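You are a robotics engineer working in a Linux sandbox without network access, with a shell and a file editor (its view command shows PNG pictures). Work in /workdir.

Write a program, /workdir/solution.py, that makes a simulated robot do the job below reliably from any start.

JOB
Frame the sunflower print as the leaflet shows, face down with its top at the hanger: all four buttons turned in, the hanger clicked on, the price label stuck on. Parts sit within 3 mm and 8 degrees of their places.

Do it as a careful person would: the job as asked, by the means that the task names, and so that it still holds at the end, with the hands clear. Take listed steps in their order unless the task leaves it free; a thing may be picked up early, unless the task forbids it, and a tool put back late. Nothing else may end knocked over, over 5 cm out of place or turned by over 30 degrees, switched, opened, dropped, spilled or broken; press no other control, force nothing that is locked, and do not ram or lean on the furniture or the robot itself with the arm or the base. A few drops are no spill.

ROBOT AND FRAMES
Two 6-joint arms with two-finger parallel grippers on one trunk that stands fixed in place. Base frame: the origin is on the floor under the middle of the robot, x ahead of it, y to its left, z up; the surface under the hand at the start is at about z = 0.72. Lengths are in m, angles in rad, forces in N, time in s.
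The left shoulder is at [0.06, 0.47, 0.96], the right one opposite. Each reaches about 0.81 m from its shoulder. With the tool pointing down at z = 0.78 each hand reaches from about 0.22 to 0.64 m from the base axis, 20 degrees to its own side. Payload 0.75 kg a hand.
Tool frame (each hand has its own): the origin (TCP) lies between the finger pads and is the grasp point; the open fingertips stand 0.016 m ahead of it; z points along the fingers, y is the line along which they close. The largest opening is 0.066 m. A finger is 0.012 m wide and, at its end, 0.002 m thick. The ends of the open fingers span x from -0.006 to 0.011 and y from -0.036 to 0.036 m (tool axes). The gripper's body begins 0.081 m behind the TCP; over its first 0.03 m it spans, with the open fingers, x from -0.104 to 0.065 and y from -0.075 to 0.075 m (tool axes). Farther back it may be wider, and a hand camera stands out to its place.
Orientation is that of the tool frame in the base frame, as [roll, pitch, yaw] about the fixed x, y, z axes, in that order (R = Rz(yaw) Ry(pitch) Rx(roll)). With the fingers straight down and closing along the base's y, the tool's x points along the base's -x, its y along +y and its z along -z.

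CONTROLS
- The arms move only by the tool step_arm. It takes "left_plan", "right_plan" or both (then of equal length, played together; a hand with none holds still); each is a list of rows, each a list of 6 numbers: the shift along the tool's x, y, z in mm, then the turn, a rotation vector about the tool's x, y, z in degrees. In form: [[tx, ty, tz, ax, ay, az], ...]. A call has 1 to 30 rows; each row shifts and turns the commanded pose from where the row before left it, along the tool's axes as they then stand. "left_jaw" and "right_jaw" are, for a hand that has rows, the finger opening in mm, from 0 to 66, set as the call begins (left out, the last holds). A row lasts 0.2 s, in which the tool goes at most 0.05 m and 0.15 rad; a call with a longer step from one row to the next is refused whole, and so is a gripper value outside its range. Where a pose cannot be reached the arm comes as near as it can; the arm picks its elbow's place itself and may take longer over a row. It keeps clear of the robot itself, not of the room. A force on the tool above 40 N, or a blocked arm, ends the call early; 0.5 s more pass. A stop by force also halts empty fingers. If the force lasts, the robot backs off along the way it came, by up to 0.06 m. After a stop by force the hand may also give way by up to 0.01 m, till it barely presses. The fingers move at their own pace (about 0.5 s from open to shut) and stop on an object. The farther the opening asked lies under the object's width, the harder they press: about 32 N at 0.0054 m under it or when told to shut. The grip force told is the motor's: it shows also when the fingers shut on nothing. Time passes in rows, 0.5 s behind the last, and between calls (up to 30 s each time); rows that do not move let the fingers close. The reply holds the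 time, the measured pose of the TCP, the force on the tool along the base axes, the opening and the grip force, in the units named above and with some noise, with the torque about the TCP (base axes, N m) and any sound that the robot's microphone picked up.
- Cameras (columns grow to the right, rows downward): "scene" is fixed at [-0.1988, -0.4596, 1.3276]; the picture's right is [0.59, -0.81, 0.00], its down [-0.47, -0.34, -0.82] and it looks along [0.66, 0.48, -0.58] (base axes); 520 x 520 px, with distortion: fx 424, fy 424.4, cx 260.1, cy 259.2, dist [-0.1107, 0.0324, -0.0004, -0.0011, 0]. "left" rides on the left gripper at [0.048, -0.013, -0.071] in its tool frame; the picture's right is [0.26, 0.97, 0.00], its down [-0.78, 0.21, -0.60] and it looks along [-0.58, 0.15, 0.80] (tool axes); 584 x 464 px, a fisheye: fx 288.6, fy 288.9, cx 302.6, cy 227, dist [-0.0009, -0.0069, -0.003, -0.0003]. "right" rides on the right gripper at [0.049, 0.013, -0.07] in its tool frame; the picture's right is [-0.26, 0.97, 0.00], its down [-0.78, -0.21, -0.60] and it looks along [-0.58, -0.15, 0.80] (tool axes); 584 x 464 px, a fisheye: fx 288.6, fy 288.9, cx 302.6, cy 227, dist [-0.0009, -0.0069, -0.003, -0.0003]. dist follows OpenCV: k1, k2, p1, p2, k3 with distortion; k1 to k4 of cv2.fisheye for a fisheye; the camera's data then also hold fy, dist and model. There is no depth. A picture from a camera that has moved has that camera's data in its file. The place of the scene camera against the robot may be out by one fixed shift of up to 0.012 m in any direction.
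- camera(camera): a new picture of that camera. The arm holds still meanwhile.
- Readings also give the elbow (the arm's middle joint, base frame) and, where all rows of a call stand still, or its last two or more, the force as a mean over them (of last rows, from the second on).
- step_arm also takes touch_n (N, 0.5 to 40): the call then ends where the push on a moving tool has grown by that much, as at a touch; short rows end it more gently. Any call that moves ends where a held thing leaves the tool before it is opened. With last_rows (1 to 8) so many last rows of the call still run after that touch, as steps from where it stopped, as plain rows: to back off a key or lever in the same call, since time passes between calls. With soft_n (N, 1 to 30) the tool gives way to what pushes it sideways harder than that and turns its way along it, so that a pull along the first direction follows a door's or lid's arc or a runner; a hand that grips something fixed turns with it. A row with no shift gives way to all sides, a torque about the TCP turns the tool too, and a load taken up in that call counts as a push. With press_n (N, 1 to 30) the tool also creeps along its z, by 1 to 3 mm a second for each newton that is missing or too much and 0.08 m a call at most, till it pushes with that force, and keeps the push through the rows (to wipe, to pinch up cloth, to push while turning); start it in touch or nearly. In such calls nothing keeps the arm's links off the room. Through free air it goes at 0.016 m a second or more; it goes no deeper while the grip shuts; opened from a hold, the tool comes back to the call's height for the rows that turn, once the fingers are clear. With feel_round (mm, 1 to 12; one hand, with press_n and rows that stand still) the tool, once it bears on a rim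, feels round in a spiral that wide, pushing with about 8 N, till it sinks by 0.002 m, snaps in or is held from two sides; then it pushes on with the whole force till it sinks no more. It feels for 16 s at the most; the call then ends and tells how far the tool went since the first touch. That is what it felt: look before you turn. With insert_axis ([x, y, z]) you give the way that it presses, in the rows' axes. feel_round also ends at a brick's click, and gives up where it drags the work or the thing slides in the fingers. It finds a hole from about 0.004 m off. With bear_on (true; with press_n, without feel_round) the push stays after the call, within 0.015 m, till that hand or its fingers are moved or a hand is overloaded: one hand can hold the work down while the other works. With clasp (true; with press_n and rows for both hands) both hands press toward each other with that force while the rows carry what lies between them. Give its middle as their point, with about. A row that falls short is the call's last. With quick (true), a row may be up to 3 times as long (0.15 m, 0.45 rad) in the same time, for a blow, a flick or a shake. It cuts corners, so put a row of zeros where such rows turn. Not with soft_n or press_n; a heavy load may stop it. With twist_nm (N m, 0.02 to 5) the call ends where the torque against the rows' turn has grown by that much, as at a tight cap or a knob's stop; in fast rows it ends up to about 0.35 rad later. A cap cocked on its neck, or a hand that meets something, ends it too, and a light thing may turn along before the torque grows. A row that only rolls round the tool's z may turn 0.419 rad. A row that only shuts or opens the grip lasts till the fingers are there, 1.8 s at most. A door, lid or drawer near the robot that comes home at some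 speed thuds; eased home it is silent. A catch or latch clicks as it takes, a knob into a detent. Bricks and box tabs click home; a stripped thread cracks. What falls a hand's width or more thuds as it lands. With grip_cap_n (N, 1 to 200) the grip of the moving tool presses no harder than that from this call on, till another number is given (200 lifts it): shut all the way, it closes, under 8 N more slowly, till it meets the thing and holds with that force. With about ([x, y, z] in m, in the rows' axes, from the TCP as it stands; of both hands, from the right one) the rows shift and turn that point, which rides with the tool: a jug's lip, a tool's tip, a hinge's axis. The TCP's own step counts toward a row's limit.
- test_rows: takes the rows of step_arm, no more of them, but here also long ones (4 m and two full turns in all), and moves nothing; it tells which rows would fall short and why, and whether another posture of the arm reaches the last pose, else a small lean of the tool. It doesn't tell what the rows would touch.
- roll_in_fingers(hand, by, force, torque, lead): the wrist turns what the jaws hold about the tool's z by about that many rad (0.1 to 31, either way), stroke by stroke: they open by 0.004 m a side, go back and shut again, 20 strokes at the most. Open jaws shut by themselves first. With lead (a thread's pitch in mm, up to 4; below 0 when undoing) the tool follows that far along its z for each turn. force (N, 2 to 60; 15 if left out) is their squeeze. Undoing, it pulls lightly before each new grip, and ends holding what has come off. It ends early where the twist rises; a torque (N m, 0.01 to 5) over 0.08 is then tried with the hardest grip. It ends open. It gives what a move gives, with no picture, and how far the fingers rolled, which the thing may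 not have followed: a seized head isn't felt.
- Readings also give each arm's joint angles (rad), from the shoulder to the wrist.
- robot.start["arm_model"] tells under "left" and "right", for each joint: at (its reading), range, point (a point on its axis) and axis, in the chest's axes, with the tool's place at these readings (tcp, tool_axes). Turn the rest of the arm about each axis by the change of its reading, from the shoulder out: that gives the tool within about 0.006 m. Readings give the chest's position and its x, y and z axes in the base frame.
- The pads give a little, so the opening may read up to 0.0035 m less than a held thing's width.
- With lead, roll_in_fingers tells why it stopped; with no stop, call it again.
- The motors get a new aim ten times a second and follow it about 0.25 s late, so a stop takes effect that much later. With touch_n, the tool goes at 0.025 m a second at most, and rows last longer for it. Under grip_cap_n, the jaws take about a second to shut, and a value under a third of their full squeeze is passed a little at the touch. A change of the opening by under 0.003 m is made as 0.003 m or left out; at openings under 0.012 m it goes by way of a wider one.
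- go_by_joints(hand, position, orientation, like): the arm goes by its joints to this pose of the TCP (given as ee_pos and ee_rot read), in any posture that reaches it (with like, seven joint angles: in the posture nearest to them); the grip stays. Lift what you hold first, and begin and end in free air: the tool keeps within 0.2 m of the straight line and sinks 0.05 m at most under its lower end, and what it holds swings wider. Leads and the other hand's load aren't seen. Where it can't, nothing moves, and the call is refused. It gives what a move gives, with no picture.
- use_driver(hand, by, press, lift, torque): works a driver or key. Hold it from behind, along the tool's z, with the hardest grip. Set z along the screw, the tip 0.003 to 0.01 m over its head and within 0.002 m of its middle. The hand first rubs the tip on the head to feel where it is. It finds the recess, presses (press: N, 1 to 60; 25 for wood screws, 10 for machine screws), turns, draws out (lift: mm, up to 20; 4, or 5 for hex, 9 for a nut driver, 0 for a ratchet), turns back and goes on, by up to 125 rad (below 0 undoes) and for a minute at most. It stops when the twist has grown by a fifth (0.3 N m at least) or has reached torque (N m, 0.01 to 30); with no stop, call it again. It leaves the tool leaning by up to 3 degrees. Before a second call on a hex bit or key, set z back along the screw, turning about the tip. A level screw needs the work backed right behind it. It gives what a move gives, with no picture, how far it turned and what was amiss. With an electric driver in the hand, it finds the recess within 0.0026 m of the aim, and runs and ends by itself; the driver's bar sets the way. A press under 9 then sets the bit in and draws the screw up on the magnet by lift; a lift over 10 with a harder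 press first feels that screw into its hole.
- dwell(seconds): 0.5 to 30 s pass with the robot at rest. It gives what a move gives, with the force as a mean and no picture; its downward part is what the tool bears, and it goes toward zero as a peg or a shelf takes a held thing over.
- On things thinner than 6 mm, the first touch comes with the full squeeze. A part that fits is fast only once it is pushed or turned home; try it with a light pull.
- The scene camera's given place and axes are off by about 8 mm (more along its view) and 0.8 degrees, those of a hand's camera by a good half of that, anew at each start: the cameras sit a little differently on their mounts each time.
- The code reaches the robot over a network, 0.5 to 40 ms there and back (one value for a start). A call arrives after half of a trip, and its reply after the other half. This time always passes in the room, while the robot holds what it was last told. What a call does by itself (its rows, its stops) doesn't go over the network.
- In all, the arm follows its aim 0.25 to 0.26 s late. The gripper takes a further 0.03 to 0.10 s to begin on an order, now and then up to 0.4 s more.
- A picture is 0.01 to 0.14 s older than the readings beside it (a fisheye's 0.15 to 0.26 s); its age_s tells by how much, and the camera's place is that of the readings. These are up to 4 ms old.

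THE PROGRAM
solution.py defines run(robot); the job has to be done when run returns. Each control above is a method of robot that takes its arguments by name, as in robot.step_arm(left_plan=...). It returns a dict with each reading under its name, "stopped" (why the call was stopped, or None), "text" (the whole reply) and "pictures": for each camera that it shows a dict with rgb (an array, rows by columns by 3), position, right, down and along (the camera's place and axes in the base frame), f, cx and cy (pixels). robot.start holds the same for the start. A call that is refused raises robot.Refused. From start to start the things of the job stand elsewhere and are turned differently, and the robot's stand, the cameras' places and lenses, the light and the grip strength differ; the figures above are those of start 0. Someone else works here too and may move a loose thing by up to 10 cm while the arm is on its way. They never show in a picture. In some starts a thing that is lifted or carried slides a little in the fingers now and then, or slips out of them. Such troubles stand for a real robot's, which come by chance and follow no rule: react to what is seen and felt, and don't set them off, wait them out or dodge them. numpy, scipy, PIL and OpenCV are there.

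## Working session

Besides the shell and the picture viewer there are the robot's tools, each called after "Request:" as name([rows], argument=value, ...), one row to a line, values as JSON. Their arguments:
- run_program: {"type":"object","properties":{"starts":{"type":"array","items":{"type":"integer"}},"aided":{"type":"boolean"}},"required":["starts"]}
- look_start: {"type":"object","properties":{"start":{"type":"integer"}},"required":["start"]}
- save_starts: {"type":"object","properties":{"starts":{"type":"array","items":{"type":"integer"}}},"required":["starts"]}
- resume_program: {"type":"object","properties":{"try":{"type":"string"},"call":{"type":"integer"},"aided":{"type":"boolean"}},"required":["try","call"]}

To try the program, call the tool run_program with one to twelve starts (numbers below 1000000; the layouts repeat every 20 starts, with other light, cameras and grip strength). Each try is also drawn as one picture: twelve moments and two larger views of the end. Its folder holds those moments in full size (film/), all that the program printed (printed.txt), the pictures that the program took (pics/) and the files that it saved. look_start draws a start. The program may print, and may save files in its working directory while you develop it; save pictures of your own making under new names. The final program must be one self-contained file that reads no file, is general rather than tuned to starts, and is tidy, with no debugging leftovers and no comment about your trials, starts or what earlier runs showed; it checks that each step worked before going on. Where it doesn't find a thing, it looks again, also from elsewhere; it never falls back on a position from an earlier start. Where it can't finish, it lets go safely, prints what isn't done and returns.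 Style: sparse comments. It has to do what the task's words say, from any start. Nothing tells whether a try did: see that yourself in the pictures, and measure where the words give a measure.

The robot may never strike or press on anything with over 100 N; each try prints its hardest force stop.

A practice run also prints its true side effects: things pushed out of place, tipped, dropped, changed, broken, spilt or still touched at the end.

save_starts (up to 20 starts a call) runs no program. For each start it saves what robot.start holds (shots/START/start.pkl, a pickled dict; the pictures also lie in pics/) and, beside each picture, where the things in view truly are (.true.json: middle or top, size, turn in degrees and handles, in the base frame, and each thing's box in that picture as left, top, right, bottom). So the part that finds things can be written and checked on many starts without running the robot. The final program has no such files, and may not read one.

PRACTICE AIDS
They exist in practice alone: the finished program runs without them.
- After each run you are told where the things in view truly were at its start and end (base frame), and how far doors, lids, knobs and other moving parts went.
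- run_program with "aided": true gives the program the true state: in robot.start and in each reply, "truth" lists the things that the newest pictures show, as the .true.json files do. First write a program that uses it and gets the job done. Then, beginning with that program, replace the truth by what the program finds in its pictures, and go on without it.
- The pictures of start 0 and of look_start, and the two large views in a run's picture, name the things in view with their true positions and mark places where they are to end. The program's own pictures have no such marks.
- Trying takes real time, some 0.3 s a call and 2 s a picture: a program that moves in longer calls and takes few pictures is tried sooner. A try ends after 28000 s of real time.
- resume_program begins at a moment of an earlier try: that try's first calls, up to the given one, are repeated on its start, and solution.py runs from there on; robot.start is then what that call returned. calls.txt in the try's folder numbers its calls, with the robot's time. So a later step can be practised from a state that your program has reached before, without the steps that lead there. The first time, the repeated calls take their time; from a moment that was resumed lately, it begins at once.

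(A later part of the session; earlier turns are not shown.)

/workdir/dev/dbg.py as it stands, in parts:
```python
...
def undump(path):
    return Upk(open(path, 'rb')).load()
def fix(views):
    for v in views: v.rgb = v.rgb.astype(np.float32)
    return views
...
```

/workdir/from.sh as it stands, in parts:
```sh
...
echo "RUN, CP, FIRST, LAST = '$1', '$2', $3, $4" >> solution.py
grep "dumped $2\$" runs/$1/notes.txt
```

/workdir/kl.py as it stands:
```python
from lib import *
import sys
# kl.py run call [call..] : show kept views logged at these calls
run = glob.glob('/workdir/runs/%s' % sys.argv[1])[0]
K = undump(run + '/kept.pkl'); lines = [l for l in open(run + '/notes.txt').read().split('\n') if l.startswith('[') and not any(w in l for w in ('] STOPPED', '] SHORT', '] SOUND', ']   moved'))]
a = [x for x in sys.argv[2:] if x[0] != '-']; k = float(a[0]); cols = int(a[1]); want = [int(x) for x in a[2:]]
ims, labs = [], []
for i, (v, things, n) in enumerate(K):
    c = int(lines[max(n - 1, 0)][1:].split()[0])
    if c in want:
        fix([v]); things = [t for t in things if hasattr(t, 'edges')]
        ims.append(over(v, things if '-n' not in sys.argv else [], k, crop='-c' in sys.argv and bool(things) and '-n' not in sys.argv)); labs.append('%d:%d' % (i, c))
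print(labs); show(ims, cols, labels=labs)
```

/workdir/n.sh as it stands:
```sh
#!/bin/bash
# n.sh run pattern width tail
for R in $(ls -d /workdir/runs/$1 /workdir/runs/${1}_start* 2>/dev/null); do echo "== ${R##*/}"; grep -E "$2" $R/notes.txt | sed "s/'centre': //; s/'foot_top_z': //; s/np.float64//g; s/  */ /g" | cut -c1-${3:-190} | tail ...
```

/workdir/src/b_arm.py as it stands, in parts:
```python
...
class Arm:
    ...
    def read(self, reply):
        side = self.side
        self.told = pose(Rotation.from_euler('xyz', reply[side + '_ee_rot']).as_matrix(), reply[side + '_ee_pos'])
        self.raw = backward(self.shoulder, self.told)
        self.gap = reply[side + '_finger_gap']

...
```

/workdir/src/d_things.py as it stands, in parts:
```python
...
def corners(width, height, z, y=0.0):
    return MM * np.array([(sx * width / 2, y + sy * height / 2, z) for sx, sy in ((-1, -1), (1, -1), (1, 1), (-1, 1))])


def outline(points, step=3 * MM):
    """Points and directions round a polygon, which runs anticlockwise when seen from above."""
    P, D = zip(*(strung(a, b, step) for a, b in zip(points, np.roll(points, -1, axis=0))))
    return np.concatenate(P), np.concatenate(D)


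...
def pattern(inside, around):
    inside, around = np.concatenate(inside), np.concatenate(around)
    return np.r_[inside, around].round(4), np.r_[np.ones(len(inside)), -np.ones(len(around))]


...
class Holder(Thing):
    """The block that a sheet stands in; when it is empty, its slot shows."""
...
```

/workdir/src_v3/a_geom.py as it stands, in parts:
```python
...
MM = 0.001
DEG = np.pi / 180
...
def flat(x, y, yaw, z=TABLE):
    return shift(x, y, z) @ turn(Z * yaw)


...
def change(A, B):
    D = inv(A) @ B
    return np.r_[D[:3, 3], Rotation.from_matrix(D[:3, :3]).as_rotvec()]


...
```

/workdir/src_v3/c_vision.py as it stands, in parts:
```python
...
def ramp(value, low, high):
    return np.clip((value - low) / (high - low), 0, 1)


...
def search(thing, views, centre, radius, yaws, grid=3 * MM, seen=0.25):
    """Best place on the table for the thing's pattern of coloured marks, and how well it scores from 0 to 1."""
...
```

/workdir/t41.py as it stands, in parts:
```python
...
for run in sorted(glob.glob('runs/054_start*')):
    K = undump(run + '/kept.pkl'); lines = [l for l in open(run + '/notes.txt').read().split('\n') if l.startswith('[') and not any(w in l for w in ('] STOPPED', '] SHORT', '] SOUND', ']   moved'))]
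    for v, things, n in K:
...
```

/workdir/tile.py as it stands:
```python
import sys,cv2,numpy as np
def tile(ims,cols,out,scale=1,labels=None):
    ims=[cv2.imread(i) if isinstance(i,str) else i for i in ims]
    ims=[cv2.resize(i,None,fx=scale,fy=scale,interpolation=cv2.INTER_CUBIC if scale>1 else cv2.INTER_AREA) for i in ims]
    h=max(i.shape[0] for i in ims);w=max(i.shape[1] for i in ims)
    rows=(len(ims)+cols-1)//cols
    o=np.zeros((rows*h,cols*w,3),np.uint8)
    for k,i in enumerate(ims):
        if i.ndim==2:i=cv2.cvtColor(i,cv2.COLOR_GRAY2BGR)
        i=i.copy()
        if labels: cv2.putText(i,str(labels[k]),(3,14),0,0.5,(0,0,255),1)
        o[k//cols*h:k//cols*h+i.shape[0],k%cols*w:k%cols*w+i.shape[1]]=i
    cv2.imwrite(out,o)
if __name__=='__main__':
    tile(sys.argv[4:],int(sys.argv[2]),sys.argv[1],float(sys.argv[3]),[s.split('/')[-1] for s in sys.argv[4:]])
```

```bash
cd /workdir; ./n.sh 062 'TROUBLE|STOPPED|SHORT|NOT ENT|coax|CRASH|label miss|holder [0-9]' 170; ./n.sh 062_start115 'holder|best|option' 170 | tail -50
```

```text
== 062_start107
[236 507s] holder 0.336 [ 0.6484 -0.3027] -100.051 way [-4.9545 86.1686] 0.000
[246 527s] holder 0.402 [ 0.7203 -0.3149] -100.051 way [-4.4309 13.2146] 0.000
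[445 901s] label miss 0.969 [ 0.9199 -1.4807] -0.399
[450 914s] label miss 1.000 [0.8277 1.9184] 0.092
[455 926s] label miss 1.000 [0.0911 0.0151] 0.044
[516 1021s] label miss 1.000 [-0.0564 0.9908] -0.040
== 062_start109
[255 547s] coax [1. 0. 0.] 52.978 False [57.4893 0.9031 16.1196] [56.679 -0. 16. ]
[274 587s] coax [-0. -1. -0.] 75.322 True [ -4.7873 -78.3757 23.047 ] [ 0. -78.604 15. ]
[289 624s] coax [-1. -0. -0.] 57.634 False [-58.3496 -0.0931 18.5361] [-57.5504 -0. 18.3811]
[308 665s] coax [-0. -1. -0.] 76.074 True [ -3.8519 -79.2191 20.0149] [ 0. -78.604 14. ]
[322 700s] coax [-0. -1. -0.] 80.081 True [ -0.0197 -78.2049 18.1074] [ 0. -78.604 16. ]
[331 728s] holder 0.268 [ 0.5849 -0.1274] -102.234 way [ 1.4659 54.3179] 0.000
[342 755s] holder 0.400 [ 0.6225 -0.1328] -100.734 way [ 4.5084 16.3071] -1.500
[551 1128s] label miss 1.000 [ 0.7264 -0.3916] 0.305
[607 1218s] label miss 1.000 [ 1.183 -0.0063] 0.080
== 062_start110
[217 470s] NOT ENTERED
[227 478s] NOT ENTERED
[257 529s] coax [-1. -0. -0.] 52.494 True [-56.3137 -0.0463 18.8485] [-54.5504 -0. 17.8811]
[460 900s] label miss 1.000 [-0.1711 -1.1129] 0.318
[514 992s] label miss 1.000 [ 0.3249 -0.3325] 0.153
== 062_start111
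[229 506s] holder 0.342 [ 0.6276 -0.3016] -69.675 way [ 1.042 32.8132] 0.000
[415 840s] label miss 1.000 [0.8192 0.8204] 0.063
[473 933s] label miss 1.000 [1.5826 0.2532] 0.071
== 062_start113
[252 529s] holder 0.319 [ 0.6191 -0.2864] -78.758 way [-4.1212 68.3485] 0.000
[258 545s] holder 0.313 [ 0.6701 -0.2673] -78.758 way [ 4.7061 14.5939] 0.000
[429 841s] STOPPED stopped in row 2 (right hand): the force on the tool passed its limit at 41 N (the readings are from after the stop); the commanded pose is now the me
[456 905s] label miss 1.000 [1.4272 0.4717] -0.268
[461 919s] label miss 0.755 [ 1.413 21.7601] 0.515
[466 932s] label miss 1.000 [ -0.7527 -12.9186] -0.268
[471 945s] label miss 1.000 [ 0.4428 -5.6393] -0.007
[476 958s] label miss 1.000 [-1.6341 -0.9062] -0.015
[537 1052s] label miss 1.000 [-1.3974 -1.6309] -0.269
== 062_start115
[232 487s] holder 0.464 [ 0.5653 -0.2519] -58.497 way [-13.8512 144.0035] 1.500
[242 509s] holder 0.392 [ 0.6751 -0.1829] -79.497 way [-16.7754 8.9488] 22.500
[252 531s] holder 0.314 [ 0.6781 -0.1919] -79.497 way [-26.1714 7.6396] 22.500
[260 547s] TROUBLE put_back the holder of the backing board did not slide back 
[448 895s] label miss 1.000 [-0.5104 -1.272 ] -0.771
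[506 987s] label miss 1.000 [ 0.4764 -0.9585] -0.492
== 062_start116
[214 458s] NOT ENTERED
[489 900s] label miss 1.000 [ 1.9327 -0.1839] -0.017
[494 913s] label miss 1.000 [-2.0989 1.8954] -0.202
[499 926s] label miss 0.796 [-1.5025 15.5741] 0.790
[504 939s] label miss 1.000 [ 2.5385 -11.2883] -0.358
[509 952s] label miss 1.000 [ 1.525 -3.4635] 0.007
[514 965s] label miss 1.000 [-0.5778 -1.2949] -0.403
[575 1059s] label miss 1.000 [-0.039 -1.9301] -0.314
== 062_start117
[450 899s] label miss 1.000 [ 1.1688 -0.0901] 0.211
[511 994s] label miss 1.000 [1.2884 0.1388] 0.194
== 062_start118
[471 913s] label miss 1.000 [ 1.5003 -0.4389] 0.110
[476 926s] label miss 1.000 [ 1.198 -0.8064] 0.107
[528 1011s] label miss 1.000 [ 2.1065 -1.1059] 0.188
== 062_start119
[136 293s] NOT ENTERED
[147 302s] NOT ENTERED
[417 843s] label miss 1.000 [ 0.1039 -0.5604] 0.007
[465 925s] label miss 1.000 [0.528 0.1628] -0.288
[120 270s] best frame 1.013
[133 304s] best frame 1.014
[133 304s] option left 0 1 0 0 0 0.412
[133 304s] best frame 1.014
[133 304s] option left 0 -1 0 0 0 0.385
[133 304s] best frame 1.009
[133 304s] option left 15 1 0 0 0 0.314
[133 304s] best frame 1.021
[133 304s] option left 15 -1 0 0 0 0.265
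[133 304s] best frame 1.021
[133 304s] option left -15 1 0 0 0 0.196
[133 304s] best frame 1.017
[133 304s] option left -15 -1 0 0 0 0.273
[133 304s] best sunflower print 104.121
[144 324s] holder [0.576, 0.339, 0.731] -86.000 0
[161 356s] best frame 1.013
[173 390s] best frame 1.016
[173 390s] option right 0 1 18 33 102 0.356
[173 390s] best frame 1.016
[173 390s] option right 0 -1 18 33 102 0.338
[173 390s] best frame 1.019
[173 390s] option right 15 1 18 33 96 0.304
[173 390s] best frame 1.023
[173 390s] option right 15 -1 18 33 96 0.188
[173 390s] best frame 1.023
[173 390s] option right -15 1 21 39 108 0.347
[173 390s] best frame 1.011
[173 390s] option right -15 -1 21 39 108 0.324
[173 390s] best backing board 60.065
[191 421s] holder [0.59, -0.228, 0.731] -58.000 0
[221 460s] best frame 1.013
[232 487s] holder 0.464 [ 0.5653 -0.2519] -58.497 way [-13.8512 144.0035] 1.500
[232 487s] holder [0.59, -0.228, 0.731] -58.000 0
[232 487s] best holder of the backing board 0.071
[238 500s] moved sheet holder18 [0.59, -0.228, 0.731] -58.0 -> [0.606, -0.241, 0.731] -76.0 tilt 0
[238 500s] moved sheet holder17 [0.676, -0.174, 0.74] -58.0 -> [0.665, -0.196, 0.731] -76.0 tilt 0
[242 509s] holder 0.392 [ 0.6751 -0.1829] -79.497 way [-16.7754 8.9488] 22.500
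[242 509s] holder [0.674, -0.194, 0.731] -80.000 0
[242 509s] best holder of the backing board 0.273
[252 531s] holder 0.314 [ 0.6781 -0.1919] -79.497 way [-26.1714 7.6396] 22.500
[252 531s] holder [0.676, -0.193, 0.731] -80.000 0
[252 531s] best holder of the backing board 0.276
[260 547s] TROUBLE put_back the holder of the backing board did not slide back 
[266 566s] best bottom button 0.174
[286 602s] best top button 0.644
[305 638s] best right button 0.474
[323 671s] best left button 0.486
[342 705s] best frame 0.460
[409 812s] best spot to press 0.434
[451 901s] best spot to press 0.143
```

```bash
cd /workdir && rm -f v/a.png && python kl.py 062_start115 1 3 232 242 252 260; ./n.sh 062_start115 'moved sheet holder' 170
```

```text
['46:232', '47:242', '48:252']
== 062_start115
[238 500s] moved sheet holder18 [0.59, -0.228, 0.731] -58.0 -> [0.606, -0.241, 0.731] -76.0 tilt 0
[238 500s] moved sheet holder17 [0.676, -0.174, 0.74] -58.0 -> [0.665, -0.196, 0.731] -76.0 tilt 0
```

View /workdir/v/a.png

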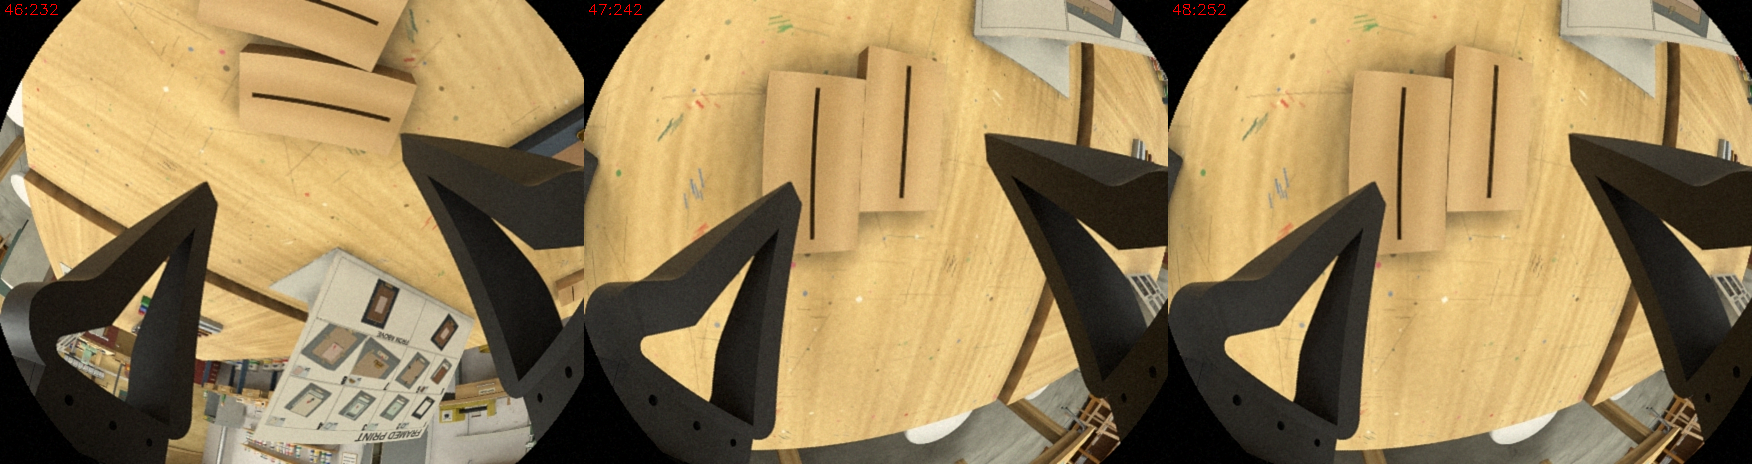

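```bash
cd /workdir && cat > t44.py <<'EOF'
from lib import *
import re
cases=[]
for run in sorted(glob.glob('/workdir/runs/0[56][0-9]_start*')):
    try: txt=open(run+'/notes.txt').read()
    except: continue
    if ' way [' not in txt: continue
    K=undump(run+'/kept.pkl'); lines=[l for l in txt.split('\n') if l.startswith('[') and not any(w in l for w in ('] STOPPED','] SHORT','] SOUND',']   moved'))]
    for v,things,n in K:
        if not things and n>=2 and 'holder' in lines[n-1] and ' way ' in lines[n-2]:
            m=re.search(r'holder \[([-\d.]+), ([-\d.]+), [\d.]+\] ([-\d.]+)',lines[n-1]); fix([v])
            cases.append((run[-12:],v,[float(x) for x in m.groups()]))
import pickle
def test(tint,marks,radius=0.04):
    out=[]
    for name,v,(x,y,yaw) in cases:
        h=Holder('x'); h.tint=tint; h.marks=marks
        s,T=search(h,[v],(x,y),radius,(yaw+np.arange(-24,25,1.5))*DEG,1.5*MM)
        d=change(flat(x,y,yaw*DEG),T); out.append('%.2f(%d,%d,%d)'%(s,d[0]/MM,d[1]/MM,d[5]/DEG))
    print(' '.join(out))
print([c[0] for c in cases])
def mk(w):
    slot = MM * np.array([(x, 0, 22) for x in range(-48, 49, 6)])
    return lambda: pattern([slot], [outline(corners(116, w, 22), 0.008)[0]])
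for lo,hi in ((0.4,0.25),(0.35,0.2),(0.7,0.3)):
    for w in (14,9):
        print(lo,hi,w); test(lambda c: ramp(c[0],lo,hi),mk(w))
def ridge(c):
    b=c[0]; return ramp(b/cv2.morphologyEx(b,cv2.MORPH_CLOSE,np.ones((11,11))),0.7,0.4)
print('ridge'); test(ridge,mk(14))
EOF
python t44.py
```

```text
['059_start112', '059_start112', '059_start114', '059_start114', '059_start114', '059_start114', '059_start114', '059_start114', '062_start107', '062_start107', '062_start109', '062_start109', '062_start111', '062_start113', '062_start113', '062_start115', '062_start115', '062_start115']
0.4 0.25 14
0.39(-1,-6,0) 0.42(-3,-4,0) 0.03(-3,5,0) 0.00(41,10,12) 0.05(0,3,0) 0.36(0,3,0) 0.43(0,3,-1) 0.40(0,3,0) 0.33(0,1,-1) 0.41(4,2,0) 0.27(3,6,0) 0.40(2,6,-1) 0.34(5,2,0) 0.33(0,4,0) 0.32(2,4,1) 0.45(7,-33,0) 0.39(-8,3,0) 0.33(-4,2,0)
0.4 0.25 9
0.39(-1,-6,0) 0.42(-3,-4,0) 0.03(-3,5,0) 0.00(41,10,12) 0.05(0,3,0) 0.36(0,3,0) 0.43(0,3,-1) 0.40(0,3,0) 0.33(0,1,-1) 0.41(4,2,0) 0.27(3,6,0) 0.40(2,6,-1) 0.34(5,2,0) 0.33(0,4,0) 0.32(2,4,1) 0.43(5,-33,0) 0.39(-8,3,0) 0.33(-4,2,0)
0.35 0.2 14
0.19(-1,-6,0) 0.22(-3,-4,0) 0.00(0,4,-1) 0.00(30,-45,-24) 0.00(2,4,0) 0.18(0,3,0) 0.23(0,3,-1) 0.21(0,3,0) 0.16(7,1,-1) 0.23(4,2,0) 0.09(3,6,0) 0.21(2,6,-1) 0.16(5,2,0) 0.15(0,4,0) 0.14(0,4,1) 0.24(8,-33,0) 0.20(-8,3,0) 0.15(-4,2,0)
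0.35 0.2 9
0.19(-1,-6,0) 0.22(-3,-4,0) 0.00(0,4,-1) 0.00(30,-45,-24) 0.00(2,4,0) 0.18(0,3,0) 0.23(0,3,-1) 0.21(0,3,0) 0.16(7,1,-1) 0.23(4,2,0) 0.09(3,6,0) 0.21(2,6,-1) 0.16(5,2,0) 0.15(0,4,0) 0.14(0,4,1) 0.23(8,-33,0) 0.20(-8,3,0) 0.15(-4,2,0)
0.7 0.3 14
0.77(-1,-6,0) 0.77(-3,-4,0) 0.43(5,-33,0) 0.43(0,-35,0) 0.47(0,3,0) 0.75(0,3,0) 0.76(0,3,-1) 0.76(0,3,0) 0.72(0,1,-1) 0.73(4,2,0) 0.69(3,6,0) 0.75(2,6,-1) 0.73(5,2,0) 0.72(2,4,0) 0.73(2,4,1) 0.76(-4,4,0) 0.74(-7,2,0) 0.73(-4,2,0)
0.7 0.3 9
0.76(-1,-6,0) 0.77(-3,-4,0) 0.42(-1,5,0) 0.41(0,3,0) 0.47(0,3,0) 0.74(0,3,0) 0.75(0,3,-1) 0.76(0,3,0) 0.69(0,1,-1) 0.72(4,2,0) 0.69(3,6,0) 0.73(2,6,-1) 0.72(7,2,0) 0.71(2,4,0) 0.72(2,4,1) 0.76(-4,4,0) 0.73(-7,2,0) 0.72(-4,2,0)
ridge
0.78(-1,-6,0) 0.78(0,-4,0) 0.51(-1,5,0) 0.47(0,3,0) 0.54(0,3,0) 0.78(0,3,0) 0.78(0,3,-1) 0.79(0,3,0) 0.74(0,1,-1) 0.75(4,2,0) 0.73(3,6,0) 0.76(2,6,-1) 0.74(5,2,0) 0.76(2,4,0) 0.72(2,4,1) 0.76(-4,4,0) 0.75(-7,2,0) 0.75(-5,2,0)
```

```bash
cd /workdir && ./n.sh 062 'label miss|true in frame price' 150 | sed 's/true in frame price label/  true/' | grep -v ' 4[0-9] \[' | cut -c1-110;
```

```text
== 062_start107
[445 901s] label miss 0.969 [ 0.9199 -1.4807] -0.399
[445 901s]   true [ 0. 3. 25.] 0.000 2 [0.735, 0.755] [0.481, -0.007, 0.728] -90.000
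[450 914s] label miss 1.000 [0.8277 1.9184] 0.092
[450 914s]   true [ 0. 6. 25.] 0.000 1 [0.735, 0.755] [0.479, -0.009, 0.728] -90.000
[455 926s] label miss 1.000 [0.0911 0.0151] 0.044
[455 926s]   true [ 1. 3. 25.] 0.000 2 [0.735, 0.754] [0.478, -0.009, 0.728] -90.000
[516 1021s] label miss 1.000 [-0.0564 0.9908] -0.040
[516 1021s]   true [-1. 1. 15.] 0.000 0 [0.735, 0.735] [0.477, -0.01, 0.728] -90.000
== 062_start109
[551 1128s] label miss 1.000 [ 0.7264 -0.3916] 0.305
[551 1128s]   true [ 0.1 3. 25. ] 0.000 0 [0.735, 0.756] [0.478, -0.007, 0.728] -89.000
[607 1218s] label miss 1.000 [ 1.183 -0.0063] 0.080
[607 1218s]   true [ 1. -0. 15.] 0.000 0 [0.735, 0.735] [0.476, -0.007, 0.728] -89.000
== 062_start110
[460 900s] label miss 1.000 [-0.1711 -1.1129] 0.318
[460 900s]   true [ 0.2 3. 24. ] 0.000 4 [0.735, 0.754] [0.483, -0.006, 0.728] -87.000
[514 992s] label miss 1.000 [ 0.3249 -0.3325] 0.153
[514 992s]   true [-0. -0. 15.] 0.000 0 [0.735, 0.735] [0.483, -0.006, 0.728] -87.000
== 062_start111
[415 840s] label miss 1.000 [0.8192 0.8204] 0.063
[415 840s]   true [ 0. 4. 25.] 0.000 4 [0.735, 0.755] [0.476, -0.005, 0.728] -90.000
[473 933s] label miss 1.000 [1.5826 0.2532] 0.071
[473 933s]   true [ 2. 0. 15.] 0.000 0 [0.735, 0.735] [0.476, -0.005, 0.728] -90.000
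== 062_start113
[456 905s] label miss 1.000 [1.4272 0.4717] -0.268
[456 905s]   true [ 1.1 4. 24. ] 0.000 0 [0.735, 0.754] [0.482, -0.007, 0.728] -89.000
[461 919s] label miss 0.755 [ 1.413 21.7601] 0.515
[461 919s]   true [-1. 26. 33.] 1.000 27 [0.735, 0.771] [0.448, -0.009, 0.728] -90.000
[466 932s] label miss 1.000 [ -0.7527 -12.9186] -0.268
[466 932s]   true [-1. -9. 24.] 0.000 0 [0.735, 0.754] [0.448, -0.009, 0.728] -90.000
[471 945s] label miss 1.000 [ 0.4428 -5.6393] -0.007
[471 945s]   true [ 0. -2. 25.] 0.000 2 [0.735, 0.756] [0.448, -0.008, 0.728] -90.000
[476 958s] label miss 1.000 [-1.6341 -0.9062] -0.015
[476 958s]   true [-1. 2. 26.] 0.000 3 [0.735, 0.757] [0.444, -0.009, 0.728] -90.000
[537 1052s] label miss 1.000 [-1.3974 -1.6309] -0.269
[537 1052s]   true [-2. -1. 15.] 0.000 0 [0.735, 0.735] [0.443, -0.009, 0.728] -90.000
== 062_start115
[448 895s] label miss 1.000 [-0.5104 -1.272 ] -0.771
[448 895s]   true [-0. 2. 25.] -1.000 1 [0.735, 0.755] [0.483, -0.01, 0.728] -91.000
[506 987s] label miss 1.000 [ 0.4764 -0.9585] -0.492
[506 987s]   true [ 1. -1. 15.] 0.000 0 [0.735, 0.735] [0.482, -0.01, 0.728] -91.000
== 062_start116
[489 900s] label miss 1.000 [ 1.9327 -0.1839] -0.017
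[489 900s]   true [ 2.1 3. 25. ] 0.000 1 [0.735, 0.755] [0.476, 0.0, 0.728] -89.000
[494 913s] label miss 1.000 [-2.0989 1.8954] -0.202
[494 913s]   true [-0.9 5. 24. ] 0.000 0 [0.735, 0.754] [0.474, -0.001, 0.728] -89.000
[499 926s] label miss 0.796 [-1.5025 15.5741] 0.790
[499 926s]   true [-2.5 28. 35. ] 0.000 31 [0.735, 0.776] [0.438, -0.006, 0.728] -89.000
[504 939s] label miss 1.000 [ 2.5385 -11.2883] -0.358
[504 939s]   true [ 2.9 -7.1 25. ] 0.000 3 [0.735, 0.755] [0.438, -0.005, 0.728] -89.000
[509 952s] label miss 1.000 [ 1.525 -3.4635] 0.007
[509 952s]   true [ 1. -0. 25.] 0.000 2 [0.735, 0.755] [0.438, -0.005, 0.728] -89.000
[514 965s] label miss 1.000 [-0.5778 -1.2949] -0.403
[514 965s]   true [ 0. 2. 25.] 0.000 2 [0.735, 0.755] [0.436, -0.005, 0.728] -89.000
[575 1059s] label miss 1.000 [-0.039 -1.9301] -0.314
[575 1059s]   true [-0. -2. 15.] 0.000 0 [0.735, 0.735] [0.436, -0.005, 0.728] -89.000
== 062_start117
[450 899s] label miss 1.000 [ 1.1688 -0.0901] 0.211
[450 899s]   true [ 1. 4. 26.] 0.000 4 [0.735, 0.757] [0.476, -0.01, 0.728] -90.000
[511 994s] label miss 1.000 [1.2884 0.1388] 0.194
[511 994s]   true [ 1. 0. 15.] 0.000 0 [0.735, 0.735] [0.476, -0.01, 0.728] -90.000
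== 062_start118
[471 913s] label miss 1.000 [ 1.5003 -0.4389] 0.110
[471 913s]   true [ 1. 4. 25.] 0.000 1 [0.735, 0.756] [0.491, -0.005, 0.728] -90.000
[476 926s] label miss 1.000 [ 1.198 -0.8064] 0.107
[476 926s]   true [ 1. 2. 25.] 0.000 3 [0.735, 0.755] [0.491, -0.006, 0.728] -90.000
[528 1011s] label miss 1.000 [ 2.1065 -1.1059] 0.188
[528 1011s]   true [ 2. -1. 15.] 0.000 0 [0.735, 0.735] [0.49, -0.006, 0.728] -90.000
== 062_start119
[417 843s] label miss 1.000 [ 0.1039 -0.5604] 0.007
[417 843s]   true [ 0.1 3. 25. ] -1.000 1 [0.735, 0.755] [0.473, -0.004, 0.728] -89.000
[465 925s] label miss 1.000 [0.528 0.1628] -0.288
[465 925s]   true [ 0. 0. 15.] -1.000 0 [0.735, 0.735] [0.473, -0.004, 0.728] -89.000
```

```bash
cd /workdir && ./n.sh 062_start113 '.' 180 | grep -v settle | awk -F'[][ ]' '$2>=424 && $2<=477'
```

```text
[429 841s] STOPPED stopped in row 2 (right hand): the force on the tool passed its limit at 41 N (the readings are from after the stop); the commanded pose is now the me
[431 842s] dab [-1.5, -3.0, -1.2] [-0.5173 0.0163 -1.6882] False
[435 854s] true in frame picture hanger [ 0.4 -91. 18. ] 180.000 0 [0.73, 0.747] [0.482, -0.007, 0.728] -89.000
[435 854s] dumped step19
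[437 858s] label 0.888 1.000 [ 0.3018 -0.3098 0.7954] -59.372
[437 858s] truth price label {[0.297, -0.309, 0.795], 'yaw': -60.0, 'tilt': 0, [0.795, 0.796]}
[437 858s] scoop 0.154 82.000
[439 864s] label 0.887 0.979 [ 0.3025 -0.3097 0.7955] -59.374
[439 864s] truth price label {[0.297, -0.309, 0.795], 'yaw': -60.0, 'tilt': 0, [0.795, 0.796]}
[441 872s] moved price label [0.297, -0.309, 0.795] -60.0 -> [0.307, -0.303, 0.808] -60.0 tilt 0
[447 882s] moved price label [0.307, -0.303, 0.808] -60.0 -> [0.309, -0.301, 0.857] -60.0 tilt 82
[447 882s] label gap 0.000
[447 882s] truth price label {[0.309, -0.301, 0.857], 'yaw': -60.0, 'tilt': 82, [0.819, 0.894]}
[447 882s] dumped label_taken
[448 888s] moved price label [0.309, -0.301, 0.857] -60.0 -> [0.495, -0.079, 0.845] -78.0 tilt 55
[449 891s] moved price label [0.495, -0.079, 0.845] -78.0 -> [0.497, -0.005, 0.788] -88.0 tilt 49
[452 898s] watch [0.96 1. ] [ -0.5 0.7 1.3 38.9 -10.1 1.5] at [-1.9 15.3 69.4] frame [486.8 -6.9 720.6] -88.145
[452 898s] true in frame price label [-1.7 15. 67. ] 1.000 49 [0.76, 0.815] [0.482, -0.007, 0.728] -89.000
[453 898s] frame 0.898 [0.8, 0.8] [487.3838 -5.1338 719.857 ] -88.169
[454 900s] moved price label [0.497, -0.005, 0.787] -88.0 -> [0.494, -0.006, 0.77] -89.0 tilt 51
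[455 905s] moved price label [0.494, -0.006, 0.77] -89.0 -> [0.486, -0.008, 0.744] -89.0 tilt 0
[456 905s] frame 0.941 [0.77, 0.77] [486.9637 -5.4071 719.6775] -88.235
[456 905s] label miss 1.000 [1.4272 0.4717] -0.268
[456 905s] true in frame price label [ 1.1 4. 24. ] 0.000 0 [0.735, 0.754] [0.482, -0.007, 0.728] -89.000
[457 911s] moved picture frame [0.482, -0.007, 0.728] -89.0 -> [0.476, -0.008, 0.751] -89.0 tilt 13
[457 911s] moved glass pane [0.481, -0.007, 0.726] -89.0 -> [0.476, -0.008, 0.75] -89.0 tilt 13
[457 911s] moved window mat [0.481, -0.007, 0.729] -89.0 -> [0.476, -0.008, 0.752] -89.0 tilt 13
[457 911s] moved sunflower print [0.481, -0.007, 0.731] -89.0 -> [0.475, -0.008, 0.754] -89.0 tilt 13
[457 911s] moved backing board [0.482, -0.007, 0.733] -89.0 -> [0.474, -0.008, 0.758] -89.0 tilt 13
[457 911s] moved price label [0.486, -0.008, 0.744] -89.0 -> [0.49, -0.009, 0.785] -89.0 tilt 87
[458 911s] frame 0.793 [0.46, 0.77] [483.0706 -6.8331 741.8677] -88.818
[459 914s] moved picture frame [0.477, -0.008, 0.751] -89.0 -> [0.462, -0.009, 0.76] -90.0 tilt 17
[459 914s] moved glass pane [0.476, -0.008, 0.75] -89.0 -> [0.462, -0.009, 0.758] -90.0 tilt 17
[459 914s] moved window mat [0.476, -0.008, 0.752] -89.0 -> [0.461, -0.009, 0.76] -89.0 tilt 17
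[459 914s] moved sunflower print [0.475, -0.008, 0.754] -89.0 -> [0.46, -0.008, 0.762] -90.0 tilt 17
[459 914s] moved backing board [0.474, -0.008, 0.758] -89.0 -> [0.459, -0.009, 0.766] -90.0 tilt 17
[459 914s] moved price label [0.49, -0.009, 0.785] -89.0 -> [0.473, -0.009, 0.792] -90.0 tilt 87
[459 914s] moved picture hanger [0.385, -0.01, 0.74] 91.0 -> [0.371, -0.01, 0.742] 90.0 tilt 17
[460 919s] moved picture frame [0.462, -0.009, 0.76] -90.0 -> [0.448, -0.009, 0.728] -90.0 tilt 0
[460 919s] moved glass pane [0.462, -0.009, 0.758] -90.0 -> [0.448, -0.009, 0.726] -90.0 tilt 0
[460 919s] moved window mat [0.461, -0.009, 0.76] -89.0 -> [0.448, -0.009, 0.729] -90.0 tilt 0
[460 919s] moved sunflower print [0.46, -0.008, 0.762] -90.0 -> [0.448, -0.009, 0.731] -90.0 tilt 0
[460 919s] moved backing board [0.459, -0.009, 0.766] -90.0 -> [0.449, -0.009, 0.733] -90.0 tilt 0
[460 919s] moved price label [0.473, -0.009, 0.792] -90.0 -> [0.474, -0.008, 0.753] -89.0 tilt 27
[460 919s] moved picture hanger [0.371, -0.01, 0.742] 90.0 -> [0.356, -0.01, 0.738] 90.0 tilt 0
[461 919s] frame 0.942 [0.44, 0.87] [452.9872 -7.2049 719.8103] -89.208
[461 919s] label miss 0.755 [ 1.413 21.7601] 0.515
[461 919s] true in frame price label [-1. 26. 33.] 1.000 27 [0.735, 0.771] [0.448, -0.009, 0.728] -90.000
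[462 925s] moved price label [0.474, -0.008, 0.753] -89.0 -> [0.461, -0.007, 0.789] -90.0 tilt 51
[463 925s] frame 0.896 [0.91, 0.91] [452.965 -7.2476 719.8436] -89.187
[464 927s] moved price label [0.461, -0.007, 0.789] -90.0 -> [0.447, -0.008, 0.773] -90.0 tilt 51
[465 932s] moved price label [0.447, -0.008, 0.773] -90.0 -> [0.439, -0.008, 0.744] -90.0 tilt 0
[466 932s] frame 0.924 [0.9, 0.9] [453.1651 -6.8174 719.7405] -89.295
[466 932s] label miss 1.000 [ -0.7527 -12.9186] -0.268
[466 932s] true in frame price label [-1. -9. 24.] 0.000 0 [0.735, 0.754] [0.448, -0.009, 0.728] -90.000
[467 938s] moved price label [0.439, -0.008, 0.744] -90.0 -> [0.449, -0.007, 0.789] -90.0 tilt 51
[468 938s] frame 0.894 [0.84, 0.83] [452.3515 -7.1766 720.4708] -89.200
[469 940s] moved price label [0.449, -0.007, 0.789] -90.0 -> [0.455, -0.01, 0.771] -90.0 tilt 50
[470 945s] moved price label [0.455, -0.01, 0.771] -90.0 -> [0.446, -0.008, 0.745] -90.0 tilt 2
[471 945s] frame 0.939 [0.88, 0.88] [453.1242 -6.0243 719.6717] -89.529
[471 945s] label miss 1.000 [ 0.4428 -5.6393] -0.007
[471 945s] true in frame price label [ 0. -2. 25.] 0.000 2 [0.735, 0.756] [0.448, -0.008, 0.728] -90.000
[472 951s] moved price label [0.446, -0.008, 0.745] -90.0 -> [0.456, -0.007, 0.788] -90.0 tilt 51
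[473 951s] frame 0.906 [0.83, 0.84] [449.0891 -7.0026 720.3447] -89.112
[474 953s] moved price label [0.456, -0.007, 0.788] -90.0 -> [0.455, -0.007, 0.776] -90.0 tilt 50
[475 958s] moved price label [0.455, -0.007, 0.776] -90.0 -> [0.446, -0.008, 0.746] -90.0 tilt 3
[476 958s] frame 0.944 [0.8, 0.82] [448.7012 -7.2705 720.3504] -89.253
[476 958s] label miss 1.000 [-1.6341 -0.9062] -0.015
[476 958s] true in frame price label [-1. 2. 26.] 0.000 3 [0.735, 0.757] [0.444, -0.009, 0.728] -90.000
```

```bash
cd /workdir && ./n.sh 062 'SOUND|dab.*|placed|to seat' 130 | awk '/==/{n=0} /dab/{n++; if(n>1) next} {print}'
```

```text
== 062_start107
[392 790s] to seat [ -0.2 -0.2 2.4 -18.4 5.6 -3.5]
[397 795s] placed [0.92 0.92] [-0.1 0.1 1.6 41.6 13.5 10.2]
[410 829s] SOUND heard: snap
[411 830s] dab [0.5, -0.9, 14.1] [-0.0326 -0.8933 -2.1509] True
== 062_start109
[505 1039s] to seat [-0.8 -0.3 3.2 1.8 -0.9 -1. ]
[510 1044s] placed [0.87 0.98] [ 0. -0.3 1.3 0.2 13.1 6.7]
[521 1067s] SOUND heard: snap
[522 1068s] dab [-3.0, -4.2, 14.8] [ 3.1323 -2.3289 -3.4082] True
== 062_start110
[409 803s] to seat [ -0.6 -0.3 3.4 -12.2 -12.8 2.1]
[414 808s] placed [0.88 0.96] [-0. -0.2 1.4 46.4 12.8 10.9]
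[425 830s] SOUND heard: snap
[426 831s] dab [9.1, 11.1, 16.0] [ 0.3808 -0.3094 -1.3474] True
== 062_start111
[372 752s] to seat [ -0.2 -0.3 2.7 -19.4 2.8 -5.3]
[377 757s] placed [0.93 0.94] [-0.2 -0. 1.5 36.7 16.1 10.7]
[387 779s] SOUND heard: snap
[388 780s] dab [-0.9, -2.6, 15.1] [ 0.2217 0.0358 -3.0625] True
== 062_start113
[409 809s] SOUND heard: snap
[412 810s] to seat [ -0.9 -0.2 0.6 -34.7 12.1 5.4]
[417 814s] placed [0.86 0.98] [-0. -0.2 0.1 2.8 7. 8.2]
[431 842s] dab [-1.5, -3.0, -1.2] [-0.5173 0.0163 -1.6882] False
== 062_start115
[404 808s] to seat [-0.7 -0.3 3.5 -1.7 -1.8 0.7]
[409 812s] placed [0.86 0.97] [-0.2 -0.2 1.5 35.3 -8.9 3.2]
[420 835s] SOUND heard: snap
[421 836s] dab [10.6, 14.3, 15.9] [ 0.2999 -0.2551 -2.0437] True
== 062_start116
[403 775s] to seat [ -3.3 -1.8 7. -23.2 5.7 -8.2]
[439 804s] to seat [-0.7 -0.5 2.9 0.2 -1.5 4.6]
[444 808s] placed [0.98 0.95] [-0.1 -0.2 1.1 16.3 19.1 19.9]
[455 831s] SOUND heard: snap
[456 832s] dab [-0.1, -1.2, 13.7] [-0.3717 -1.2063 -2.4519] True
== 062_start117
[398 792s] to seat [ 0. -0.5 2.1 -4.3 -2.4 1.4]
[403 797s] placed [0.98 0.93] [-0.1 0.1 1.6 35.3 14.5 8.2]
[416 831s] SOUND heard: snap
[417 832s] dab [-4.6, -6.6, 15.7] [ 0.3069 0.0724 -0.8456] True
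== 062_start118
[424 812s] to seat [-0.5 -0.1 2.5 -3.3 -7. -6. ]
[429 816s] placed [0.99 0.97] [-0.3 -0.1 1.5 19.1 16.6 5.7]
[442 850s] SOUND heard: snap
[443 851s] dab [-2.1, -1.1, 12.3] [-0.8585 -0.1608 -1.2737] True
== 062_start119
[377 747s] to seat [ -0.1 -0.6 2.7 -3.6 -11.2 5.7]
[382 752s] placed [0.95 0.97] [ 0.1 -0.1 1.5 38.1 16.8 0.2]
[390 781s] SOUND heard: snap
[392 783s] dab [8.7, 12.3, 17.6] [-0.7811 1.0218 -2.3898] True
```

```bash
cd /workdir && ./n.sh 062 'entered \[|inspect|coax' 210 | sed 's/ frame \[.*//; s/\[\([0-9]*\) [0-9]*s\]/\1/' | awk '/inspect/{sub(/\[[^]]*\] xy/,"xy")} {print}' | cut -c1-130
```

```text
== 062_start107
86 entered [[-50.8, 75.8, 1.3], [51.2, 75.5, 1.5]]
95 inspect [0.99 0.95] xy [ 0. -0.] z [0.8 0.8 0.5 0.5]
129 entered [[-50.9, 76.5, -2.0], [51.1, 75.1, -2.1]]
138 inspect [0.98 0.9 ] xy [ 0.2 -1. ] z [1.9 1.9 1.3 1.3]
168 entered [[-50.0, 75.1, 1.1], [52.0, 75.4, 1.7]]
177 inspect [1. 1.] xy [0.1 0.1] z [0.9 0.7 0.8 1. ]
224 entered [[-52.1, 75.5, 0.1], [49.9, 75.4, -0.1]]
233 inspect [0.84 1. ] xy [-0.3 -0.2] z [ 0. 0.9 0.5 -0.4]
== 062_start109
96 entered [[-51.4, 75.1, -0.8], [50.6, 74.5, -0.5]]
105 inspect [0.99 1. ] xy [-0.6 0.3] z [ 0.6 1. 0.3 -0. ]
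139 entered [[-50.9, 75.8, -2.0], [51.1, 75.0, -1.5]]
148 inspect [1. 0.87] xy [ 0.3 -0.1] z [1.8 1.6 0.8 0.9]
183 entered [[-50.4, 74.7, 1.4], [51.6, 75.5, 1.7]]
192 inspect [1. 1.] xy [0.1 0.5] z [0.9 0.6 0.5 0.7]
234 entered [[-51.0, 75.5, -0.1], [50.9, 73.7, 0.2]]
243 inspect [0.82 0.73] xy [1. 1.4] z [-2. -2.2 15.9 16.2]
255 coax [1. 0. 0.] 52.978 False [57.4893 0.9031 16.1196] [56.679 -0. 16. ]
261 inspect [0.86 0.68] xy [-1.1 0.6] z [-2.5 2. 17.4 12.9]
274 coax [-0. -1. -0.] 75.322 True [ -4.7873 -78.3757 23.047 ] [ 0. -78.604 15. ]
280 inspect [1. 0.82] xy [-5.8 -7.8] z [4.3 6.7 9.1 6.8]
289 coax [-1. -0. -0.] 57.634 False [-58.3496 -0.0931 18.5361] [-57.5504 -0. 18.3811]
295 inspect [0.87 0.77] xy [-0.1 0.3] z [-1.2 -1.5 6.5 6.7]
308 coax [-0. -1. -0.] 76.074 True [ -3.8519 -79.2191 20.0149] [ 0. -78.604 14. ]
314 inspect [0.92 0.88] xy [ 0.2 -3.8] z [0.8 1.1 4.6 4.4]
322 coax [-0. -1. -0.] 80.081 True [ -0.0197 -78.2049 18.1074] [ 0. -78.604 16. ]
328 inspect [0.94 1. ] xy [ 0.6 -0.1] z [ 0.6 -0.1 -0.3 0.4]
== 062_start110
87 entered [[-52.6, 74.8, 0.6], [49.4, 74.7, 0.1]]
96 inspect [0.99 1. ] xy [-0.4 0.3] z [ 0.7 0.1 -0.3 0.3]
127 entered [[-50.1, 76.0, 0.6], [51.9, 75.8, 0.3]]
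136 inspect [0.97 0.87] xy [0.4 0.2] z [1.8 1.6 0.5 0.7]
169 entered [[-50.7, 74.8, 0.3], [51.3, 75.7, -0.1]]
178 inspect [1. 1.] xy [-0.1 0.3] z [0.5 0.7 0.7 0.5]
217 entered [[-53.5, 75.9, 3.7], [48.5, 75.8, 2.4]]
227 entered [[-53.5, 75.9, 3.9], [48.5, 75.9, 2.2]]
236 entered [[-53.4, 73.4, 2.3], [48.6, 73.2, 0.9]]
244 inspect [0.89 0.98] xy [-1.5 0. ] z [ 4.4 -0. 1.3 5.7]
257 coax [-1. -0. -0.] 52.494 True [-56.3137 -0.0463 18.8485] [-54.5504 -0. 17.8811]
263 inspect [0.86 1. ] xy [-0.3 -0.5] z [ 1. -0.2 -0.5 0.8]
== 062_start111
84 entered [[-51.3, 75.4, 1.0], [50.7, 75.3, 0.7]]
93 inspect [0.98 1. ] xy [ 0.1 -0.1] z [0.2 0.3 0.2 0.1]
137 entered [[-50.3, 74.4, 2.0], [51.7, 75.1, 1.4]]
146 inspect [1. 0.9] xy [0.5 0. ] z [1.8 1.6 0.5 0.7]
172 entered [[-50.4, 74.9, 0.4], [51.6, 75.6, 0.7]]
181 inspect [1. 1.] xy [0.1 0.6] z [0.3 0.8 0.9 0.3]
217 entered [[-52.5, 74.0, 1.4], [49.5, 73.2, 0.6]]
226 inspect [0.88 1. ] xy [0.1 0.2] z [ 0.9 -0.2 -0.8 0.2]
== 062_start113
92 entered [[-52.1, 75.1, 0.6], [49.9, 75.0, 0.5]]
101 inspect [1. 1.] xy [-0.5 0.1] z [0.8 1.1 0.6 0.3]
138 entered [[-50.4, 74.6, 0.7], [51.6, 75.2, 0.4]]
147 inspect [0.98 0.9 ] xy [0.5 0.1] z [1.8 1.7 0.9 1. ]
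189 entered [[-51.7, 75.5, 0.3], [50.3, 75.1, 0.1]]
198 inspect [1. 1.] xy [-0.4 0.5] z [0.9 0.8 0.7 0.8]
240 entered [[-52.8, 75.1, 2.2], [49.2, 74.6, 1.5]]
249 inspect [0.85 1. ] xy [-0.1 1.2] z [-0.5 0.5 1.7 0.7]
== 062_start115
76 entered [[-51.2, 75.1, 0.3], [50.8, 76.0, 0.5]]
84 inspect [0.99 1. ] xy [-0.1 0. ] z [0.5 0.6 0.3 0.3]
120 entered [[-51.3, 75.5, 0.9], [50.7, 75.0, 1.0]]
129 inspect [1. 0.91] xy [ 0.2 -0. ] z [1.7 1.7 0.8 0.8]
161 entered [[-50.1, 74.3, 0.6], [51.8, 75.5, 1.3]]
170 inspect [1. 1.] xy [0.5 0.2] z [1. 0.4 0.4 1. ]
221 entered [[-52.1, 76.1, -0.6], [49.9, 75.3, -0.6]]
229 inspect [0.89 1. ] xy [-0.1 0.3] z [ 0.6 -0.5 -0.7 0.4]
== 062_start116
88 entered [[-51.9, 75.8, 0.7], [50.1, 76.5, 1.1]]
97 inspect [0.99 1. ] xy [-0.4 0.3] z [ 0.7 0.4 -0.3 -0.1]
126 entered [[-51.7, 75.6, 2.0], [50.3, 74.7, 2.0]]
135 inspect [0.99 0.89] xy [0.2 0.1] z [1.3 1.4 0.8 0.7]
171 entered [[-50.8, 74.6, -1.2], [51.2, 75.8, -1.7]]
180 inspect [1. 1.] xy [0. 0.5] z [ 0. 1.3 0.8 -0.4]
214 entered [[-53.5, 76.0, 4.0], [48.5, 75.6, 2.5]]
223 entered [[-52.1, 76.2, 0.7], [49.9, 75.0, -0.2]]
231 inspect [0.96 1. ] xy [ 0.2 -0.1] z [ 0.1 -0.8 -0.2 0.8]
== 062_start117
82 entered [[-51.7, 75.2, 1.7], [50.3, 75.4, 2.1]]
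91 inspect [0.99 1. ] xy [-0.2 0.3] z [ 0.5 0.4 -0. 0.2]
116 entered [[-49.9, 75.0, -0.6], [52.1, 75.2, -0.3]]
125 inspect [0.98 0.87] xy [0.4 0. ] z [1.6 1.5 0.6 0.7]
160 entered [[-51.6, 75.5, 1.2], [50.4, 74.8, 1.5]]
169 inspect [1. 1.] xy [-0.3 0.1] z [0.7 0.6 0.5 0.6]
207 entered [[-52.1, 73.6, -0.0], [49.9, 74.1, -0.5]]
216 inspect [0.86 1. ] xy [0.6 0.4] z [ 0.6 0.3 -0.3 0. ]
== 062_start118
89 entered [[-51.6, 75.7, 0.1], [50.4, 75.6, 0.8]]
98 inspect [0.99 1. ] xy [-0. 0.] z [0.3 0.3 0.1 0.1]
137 entered [[-50.3, 74.9, 3.1], [51.7, 75.4, 3.0]]
146 inspect [1. 0.87] xy [ 0.5 -0.1] z [1.6 1.5 0.5 0.6]
184 entered [[-51.6, 75.8, 0.3], [50.4, 75.9, -0.1]]
193 inspect [1. 1.] xy [-0.3 0.3] z [0.6 0.6 0.4 0.4]
243 entered [[-51.6, 72.5, -1.1], [50.4, 71.8, -1.5]]
252 inspect [0.91 1. ] xy [0.1 0.2] z [ 0.7 -0.5 -0.9 0.3]
== 062_start119
91 entered [[-52.1, 75.3, -0.3], [49.9, 75.3, -0.1]]
100 inspect [0.99 1. ] xy [-0.7 0.3] z [-0. 0.4 0.4 -0. ]
136 entered [[-52.5, 77.2, 5.3], [49.5, 76.9, 3.5]]
147 entered [[-52.5, 77.2, 5.5], [49.5, 76.9, 3.8]]
160 entered [[-50.0, 74.9, -0.2], [52.0, 75.3, 0.0]]
168 inspect [1. 0.85] xy [-0.3 -0.2] z [1.9 1.7 0.4 0.6]
202 entered [[-50.1, 74.7, 1.1], [51.9, 75.5, 1.6]]
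211 inspect [1. 1.] xy [0.3 0.5] z [0.4 0.5 0.8 0.6]
243 entered [[-53.3, 75.0, 0.9], [48.7, 75.1, 0.3]]
252 inspect [0.9 1. ] xy [0.1 0. ] z [ 0.8 -0.5 -0.6 0.6]
```

```bash
cd /workdir && python - <<'EOF'
import re,glob
for run in sorted(glob.glob('runs/062_start*')):
    L=open(run+'/notes.txt').read().split('\n')
    seen=set(); out=[]
    for i,l in enumerate(L):
        m=re.match(r'\[(\d+) \S+\]   moved (.*?) \[(.*?)\] (\S+) -> \[(.*?)\] (\S+)',l)
        if m and m.group(2) not in seen:
            seen.add(m.group(2)); a=[float(x) for x in m.group(3).split(',')]; b=[float(x) for x in m.group(5).split(',')]
            out.append('%s@%s(%d,%d,%d)'%(m.group(2).split()[-1][:7],m.group(1),*[round(1000*(y-x)) for x,y in zip(a,b)]))
    print(run[-3:],' '.join(out))
    first=[]; flag=False
    for l in L:
        if '] gap' in l or 'label gap' in l: flag=True
        if flag and '] watch' in l:
            v=re.findall(r'\[([^\[\]]*)\]',l)[2].split(); first.append('(%s)'%' '.join('%.0f'%float(x) for x in v)); flag=False
    print('    ',' '.join(first))
EOF
```

```text
107 frame@50(-71,-2,0) pane@63(-1,1,33) mat@106(2,0,34) print@149(-3,0,34) board@186(-23,4,5) holder1@243(-9,1,-9) hanger@348(0,0,40) label@430(11,1,13)
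     (0 -1 -1 14 17 10) (-0 7 -2 -13 -9 6) (1 2 -1 12 7 4) (1 -0 2 -6 -3 10) (-1 1 -1 -56 -29 8) (-2 -3 0 32 -3 11)
109 frame@55(21,13,2) pane@73(-1,1,35) mat@115(-2,-2,32) print@162(0,1,34) board@199(-13,3,3) holder1@339(-13,7,-5) hanger@444(-2,2,37) label@536(9,-4,13)
     (-4 0 1 -4 5 -3) (-1 0 0 -2 -6 2) (-1 -4 -1 14 5 32) (5 -4 0 2 3 69) (0 2 1 -61 6 -3) (-3 1 1 35 -10 -11)
110 frame@52(-46,38,1) pane@66(-1,1,33) mat@106(2,0,37) print@149(-1,0,36) board@192(-2,0,37) hanger@365(0,1,40) label@444(10,3,13)
     (-1 -3 1 -3 5 -9) (4 -4 0 -20 2 71) (4 3 -0 6 5 84) (-0 2 0 5 -15 8) (-0 1 2 -47 -12 -9) (-0 -1 0 40 1 -13)
111 frame@49(-5,59,1) pane@64(0,0,34) mat@109(0,1,33) print@154(0,0,34) board@191(-19,-8,-1) holder1@191(-25,-10,-3) hanger@328(0,0,39) label@400(7,0,12)
     (1 -0 1 -0 18 -2) (1 2 1 -1 -4 -4) (-1 -0 2 -8 8 2) (-0 2 -0 2 -7 -1) (-1 0 0 -60 -5 -10) (-0 0 1 45 -3 -17)
113 frame@51(11,49,1) pane@74(0,2,32) mat@114(-1,-1,33) print@161(2,0,38) board@207(-14,-2,3) holder1@255(-11,2,-6) hanger@368(1,0,37) label@441(10,6,13)
     (-1 -2 0 -3 -1 -13) (2 4 -0 -3 -23 10) (-1 2 -1 11 -1 -8) (1 2 1 8 -16 5) (1 2 0 -59 17 2) (-0 1 1 39 -10 2)
115 frame@48(-85,-71,0) pane@62(-2,0,34) mat@95(0,0,34) print@144(-1,2,34) board@184(-19,-12,5) holder1@238(16,-13,0) holder1@238(-11,-22,-9) hanger@370(1,0,39) label@434(8,-2,12)
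     (-0 0 1 -4 6 -8) (0 -1 1 -3 -9 -0) (-1 2 0 5 3 -8) (-1 4 0 -4 -6 12) (-0 2 1 -54 -0 6) (5 5 1 41 -9 -21)
116 frame@48(-1,63,0) pane@63(1,0,34) mat@107(-1,-1,34) print@148(1,0,34) board@193(-2,-1,32) hanger@336(0,-1,42) label@474(10,5,13)
     (-1 -1 -0 -2 -1 -7) (1 -0 0 -1 -5 16) (0 -1 -0 3 -4 -2) (0 1 -0 -3 -10 2) (0 1 1 -53 5 6) (-0 -1 1 38 -4 -2)
117 frame@47(-44,50,2) pane@62(-1,0,33) mat@101(2,0,34) print@140(1,1,34) board@178(-16,9,-1) holder1@178(-19,10,-1) hanger@326(1,-1,41) label@435(11,0,13)
     (1 2 0 -0 17 7) (0 1 1 -3 0 -3) (0 -1 1 4 5 2) (-0 1 1 3 -7 7) (0 2 0 -60 5 4) (0 3 1 39 -10 -17)
118 frame@52(-28,4,0) pane@64(-1,1,33) mat@113(0,0,32) print@156(0,0,34) board@212(-1,0,36) hanger@362(1,1,37) label@456(8,-3,12)
     (-6 -3 0 -12 -6 -72) (1 -0 1 -0 -8 -9) (0 -0 -0 2 -3 -4) (-1 3 2 -6 -6 -9) (1 -3 2 -95 9 6) (-0 2 0 44 -5 -0)
119 frame@52(-59,64,0) pane@68(-2,0,33) mat@108(3,1,33) print@178(-1,1,34) board@224(-11,8,-1) holder1@224(-14,9,-1) hanger@340(0,0,39) label@402(11,0,13)
     (-2 -2 1 -14 4 2) (-0 2 0 5 -6 -6) (-4 0 0 5 4 -4) (-1 -0 1 -3 -14 -1) (-0 -0 1 -68 -3 2) (-1 -0 1 44 -2 6)
```

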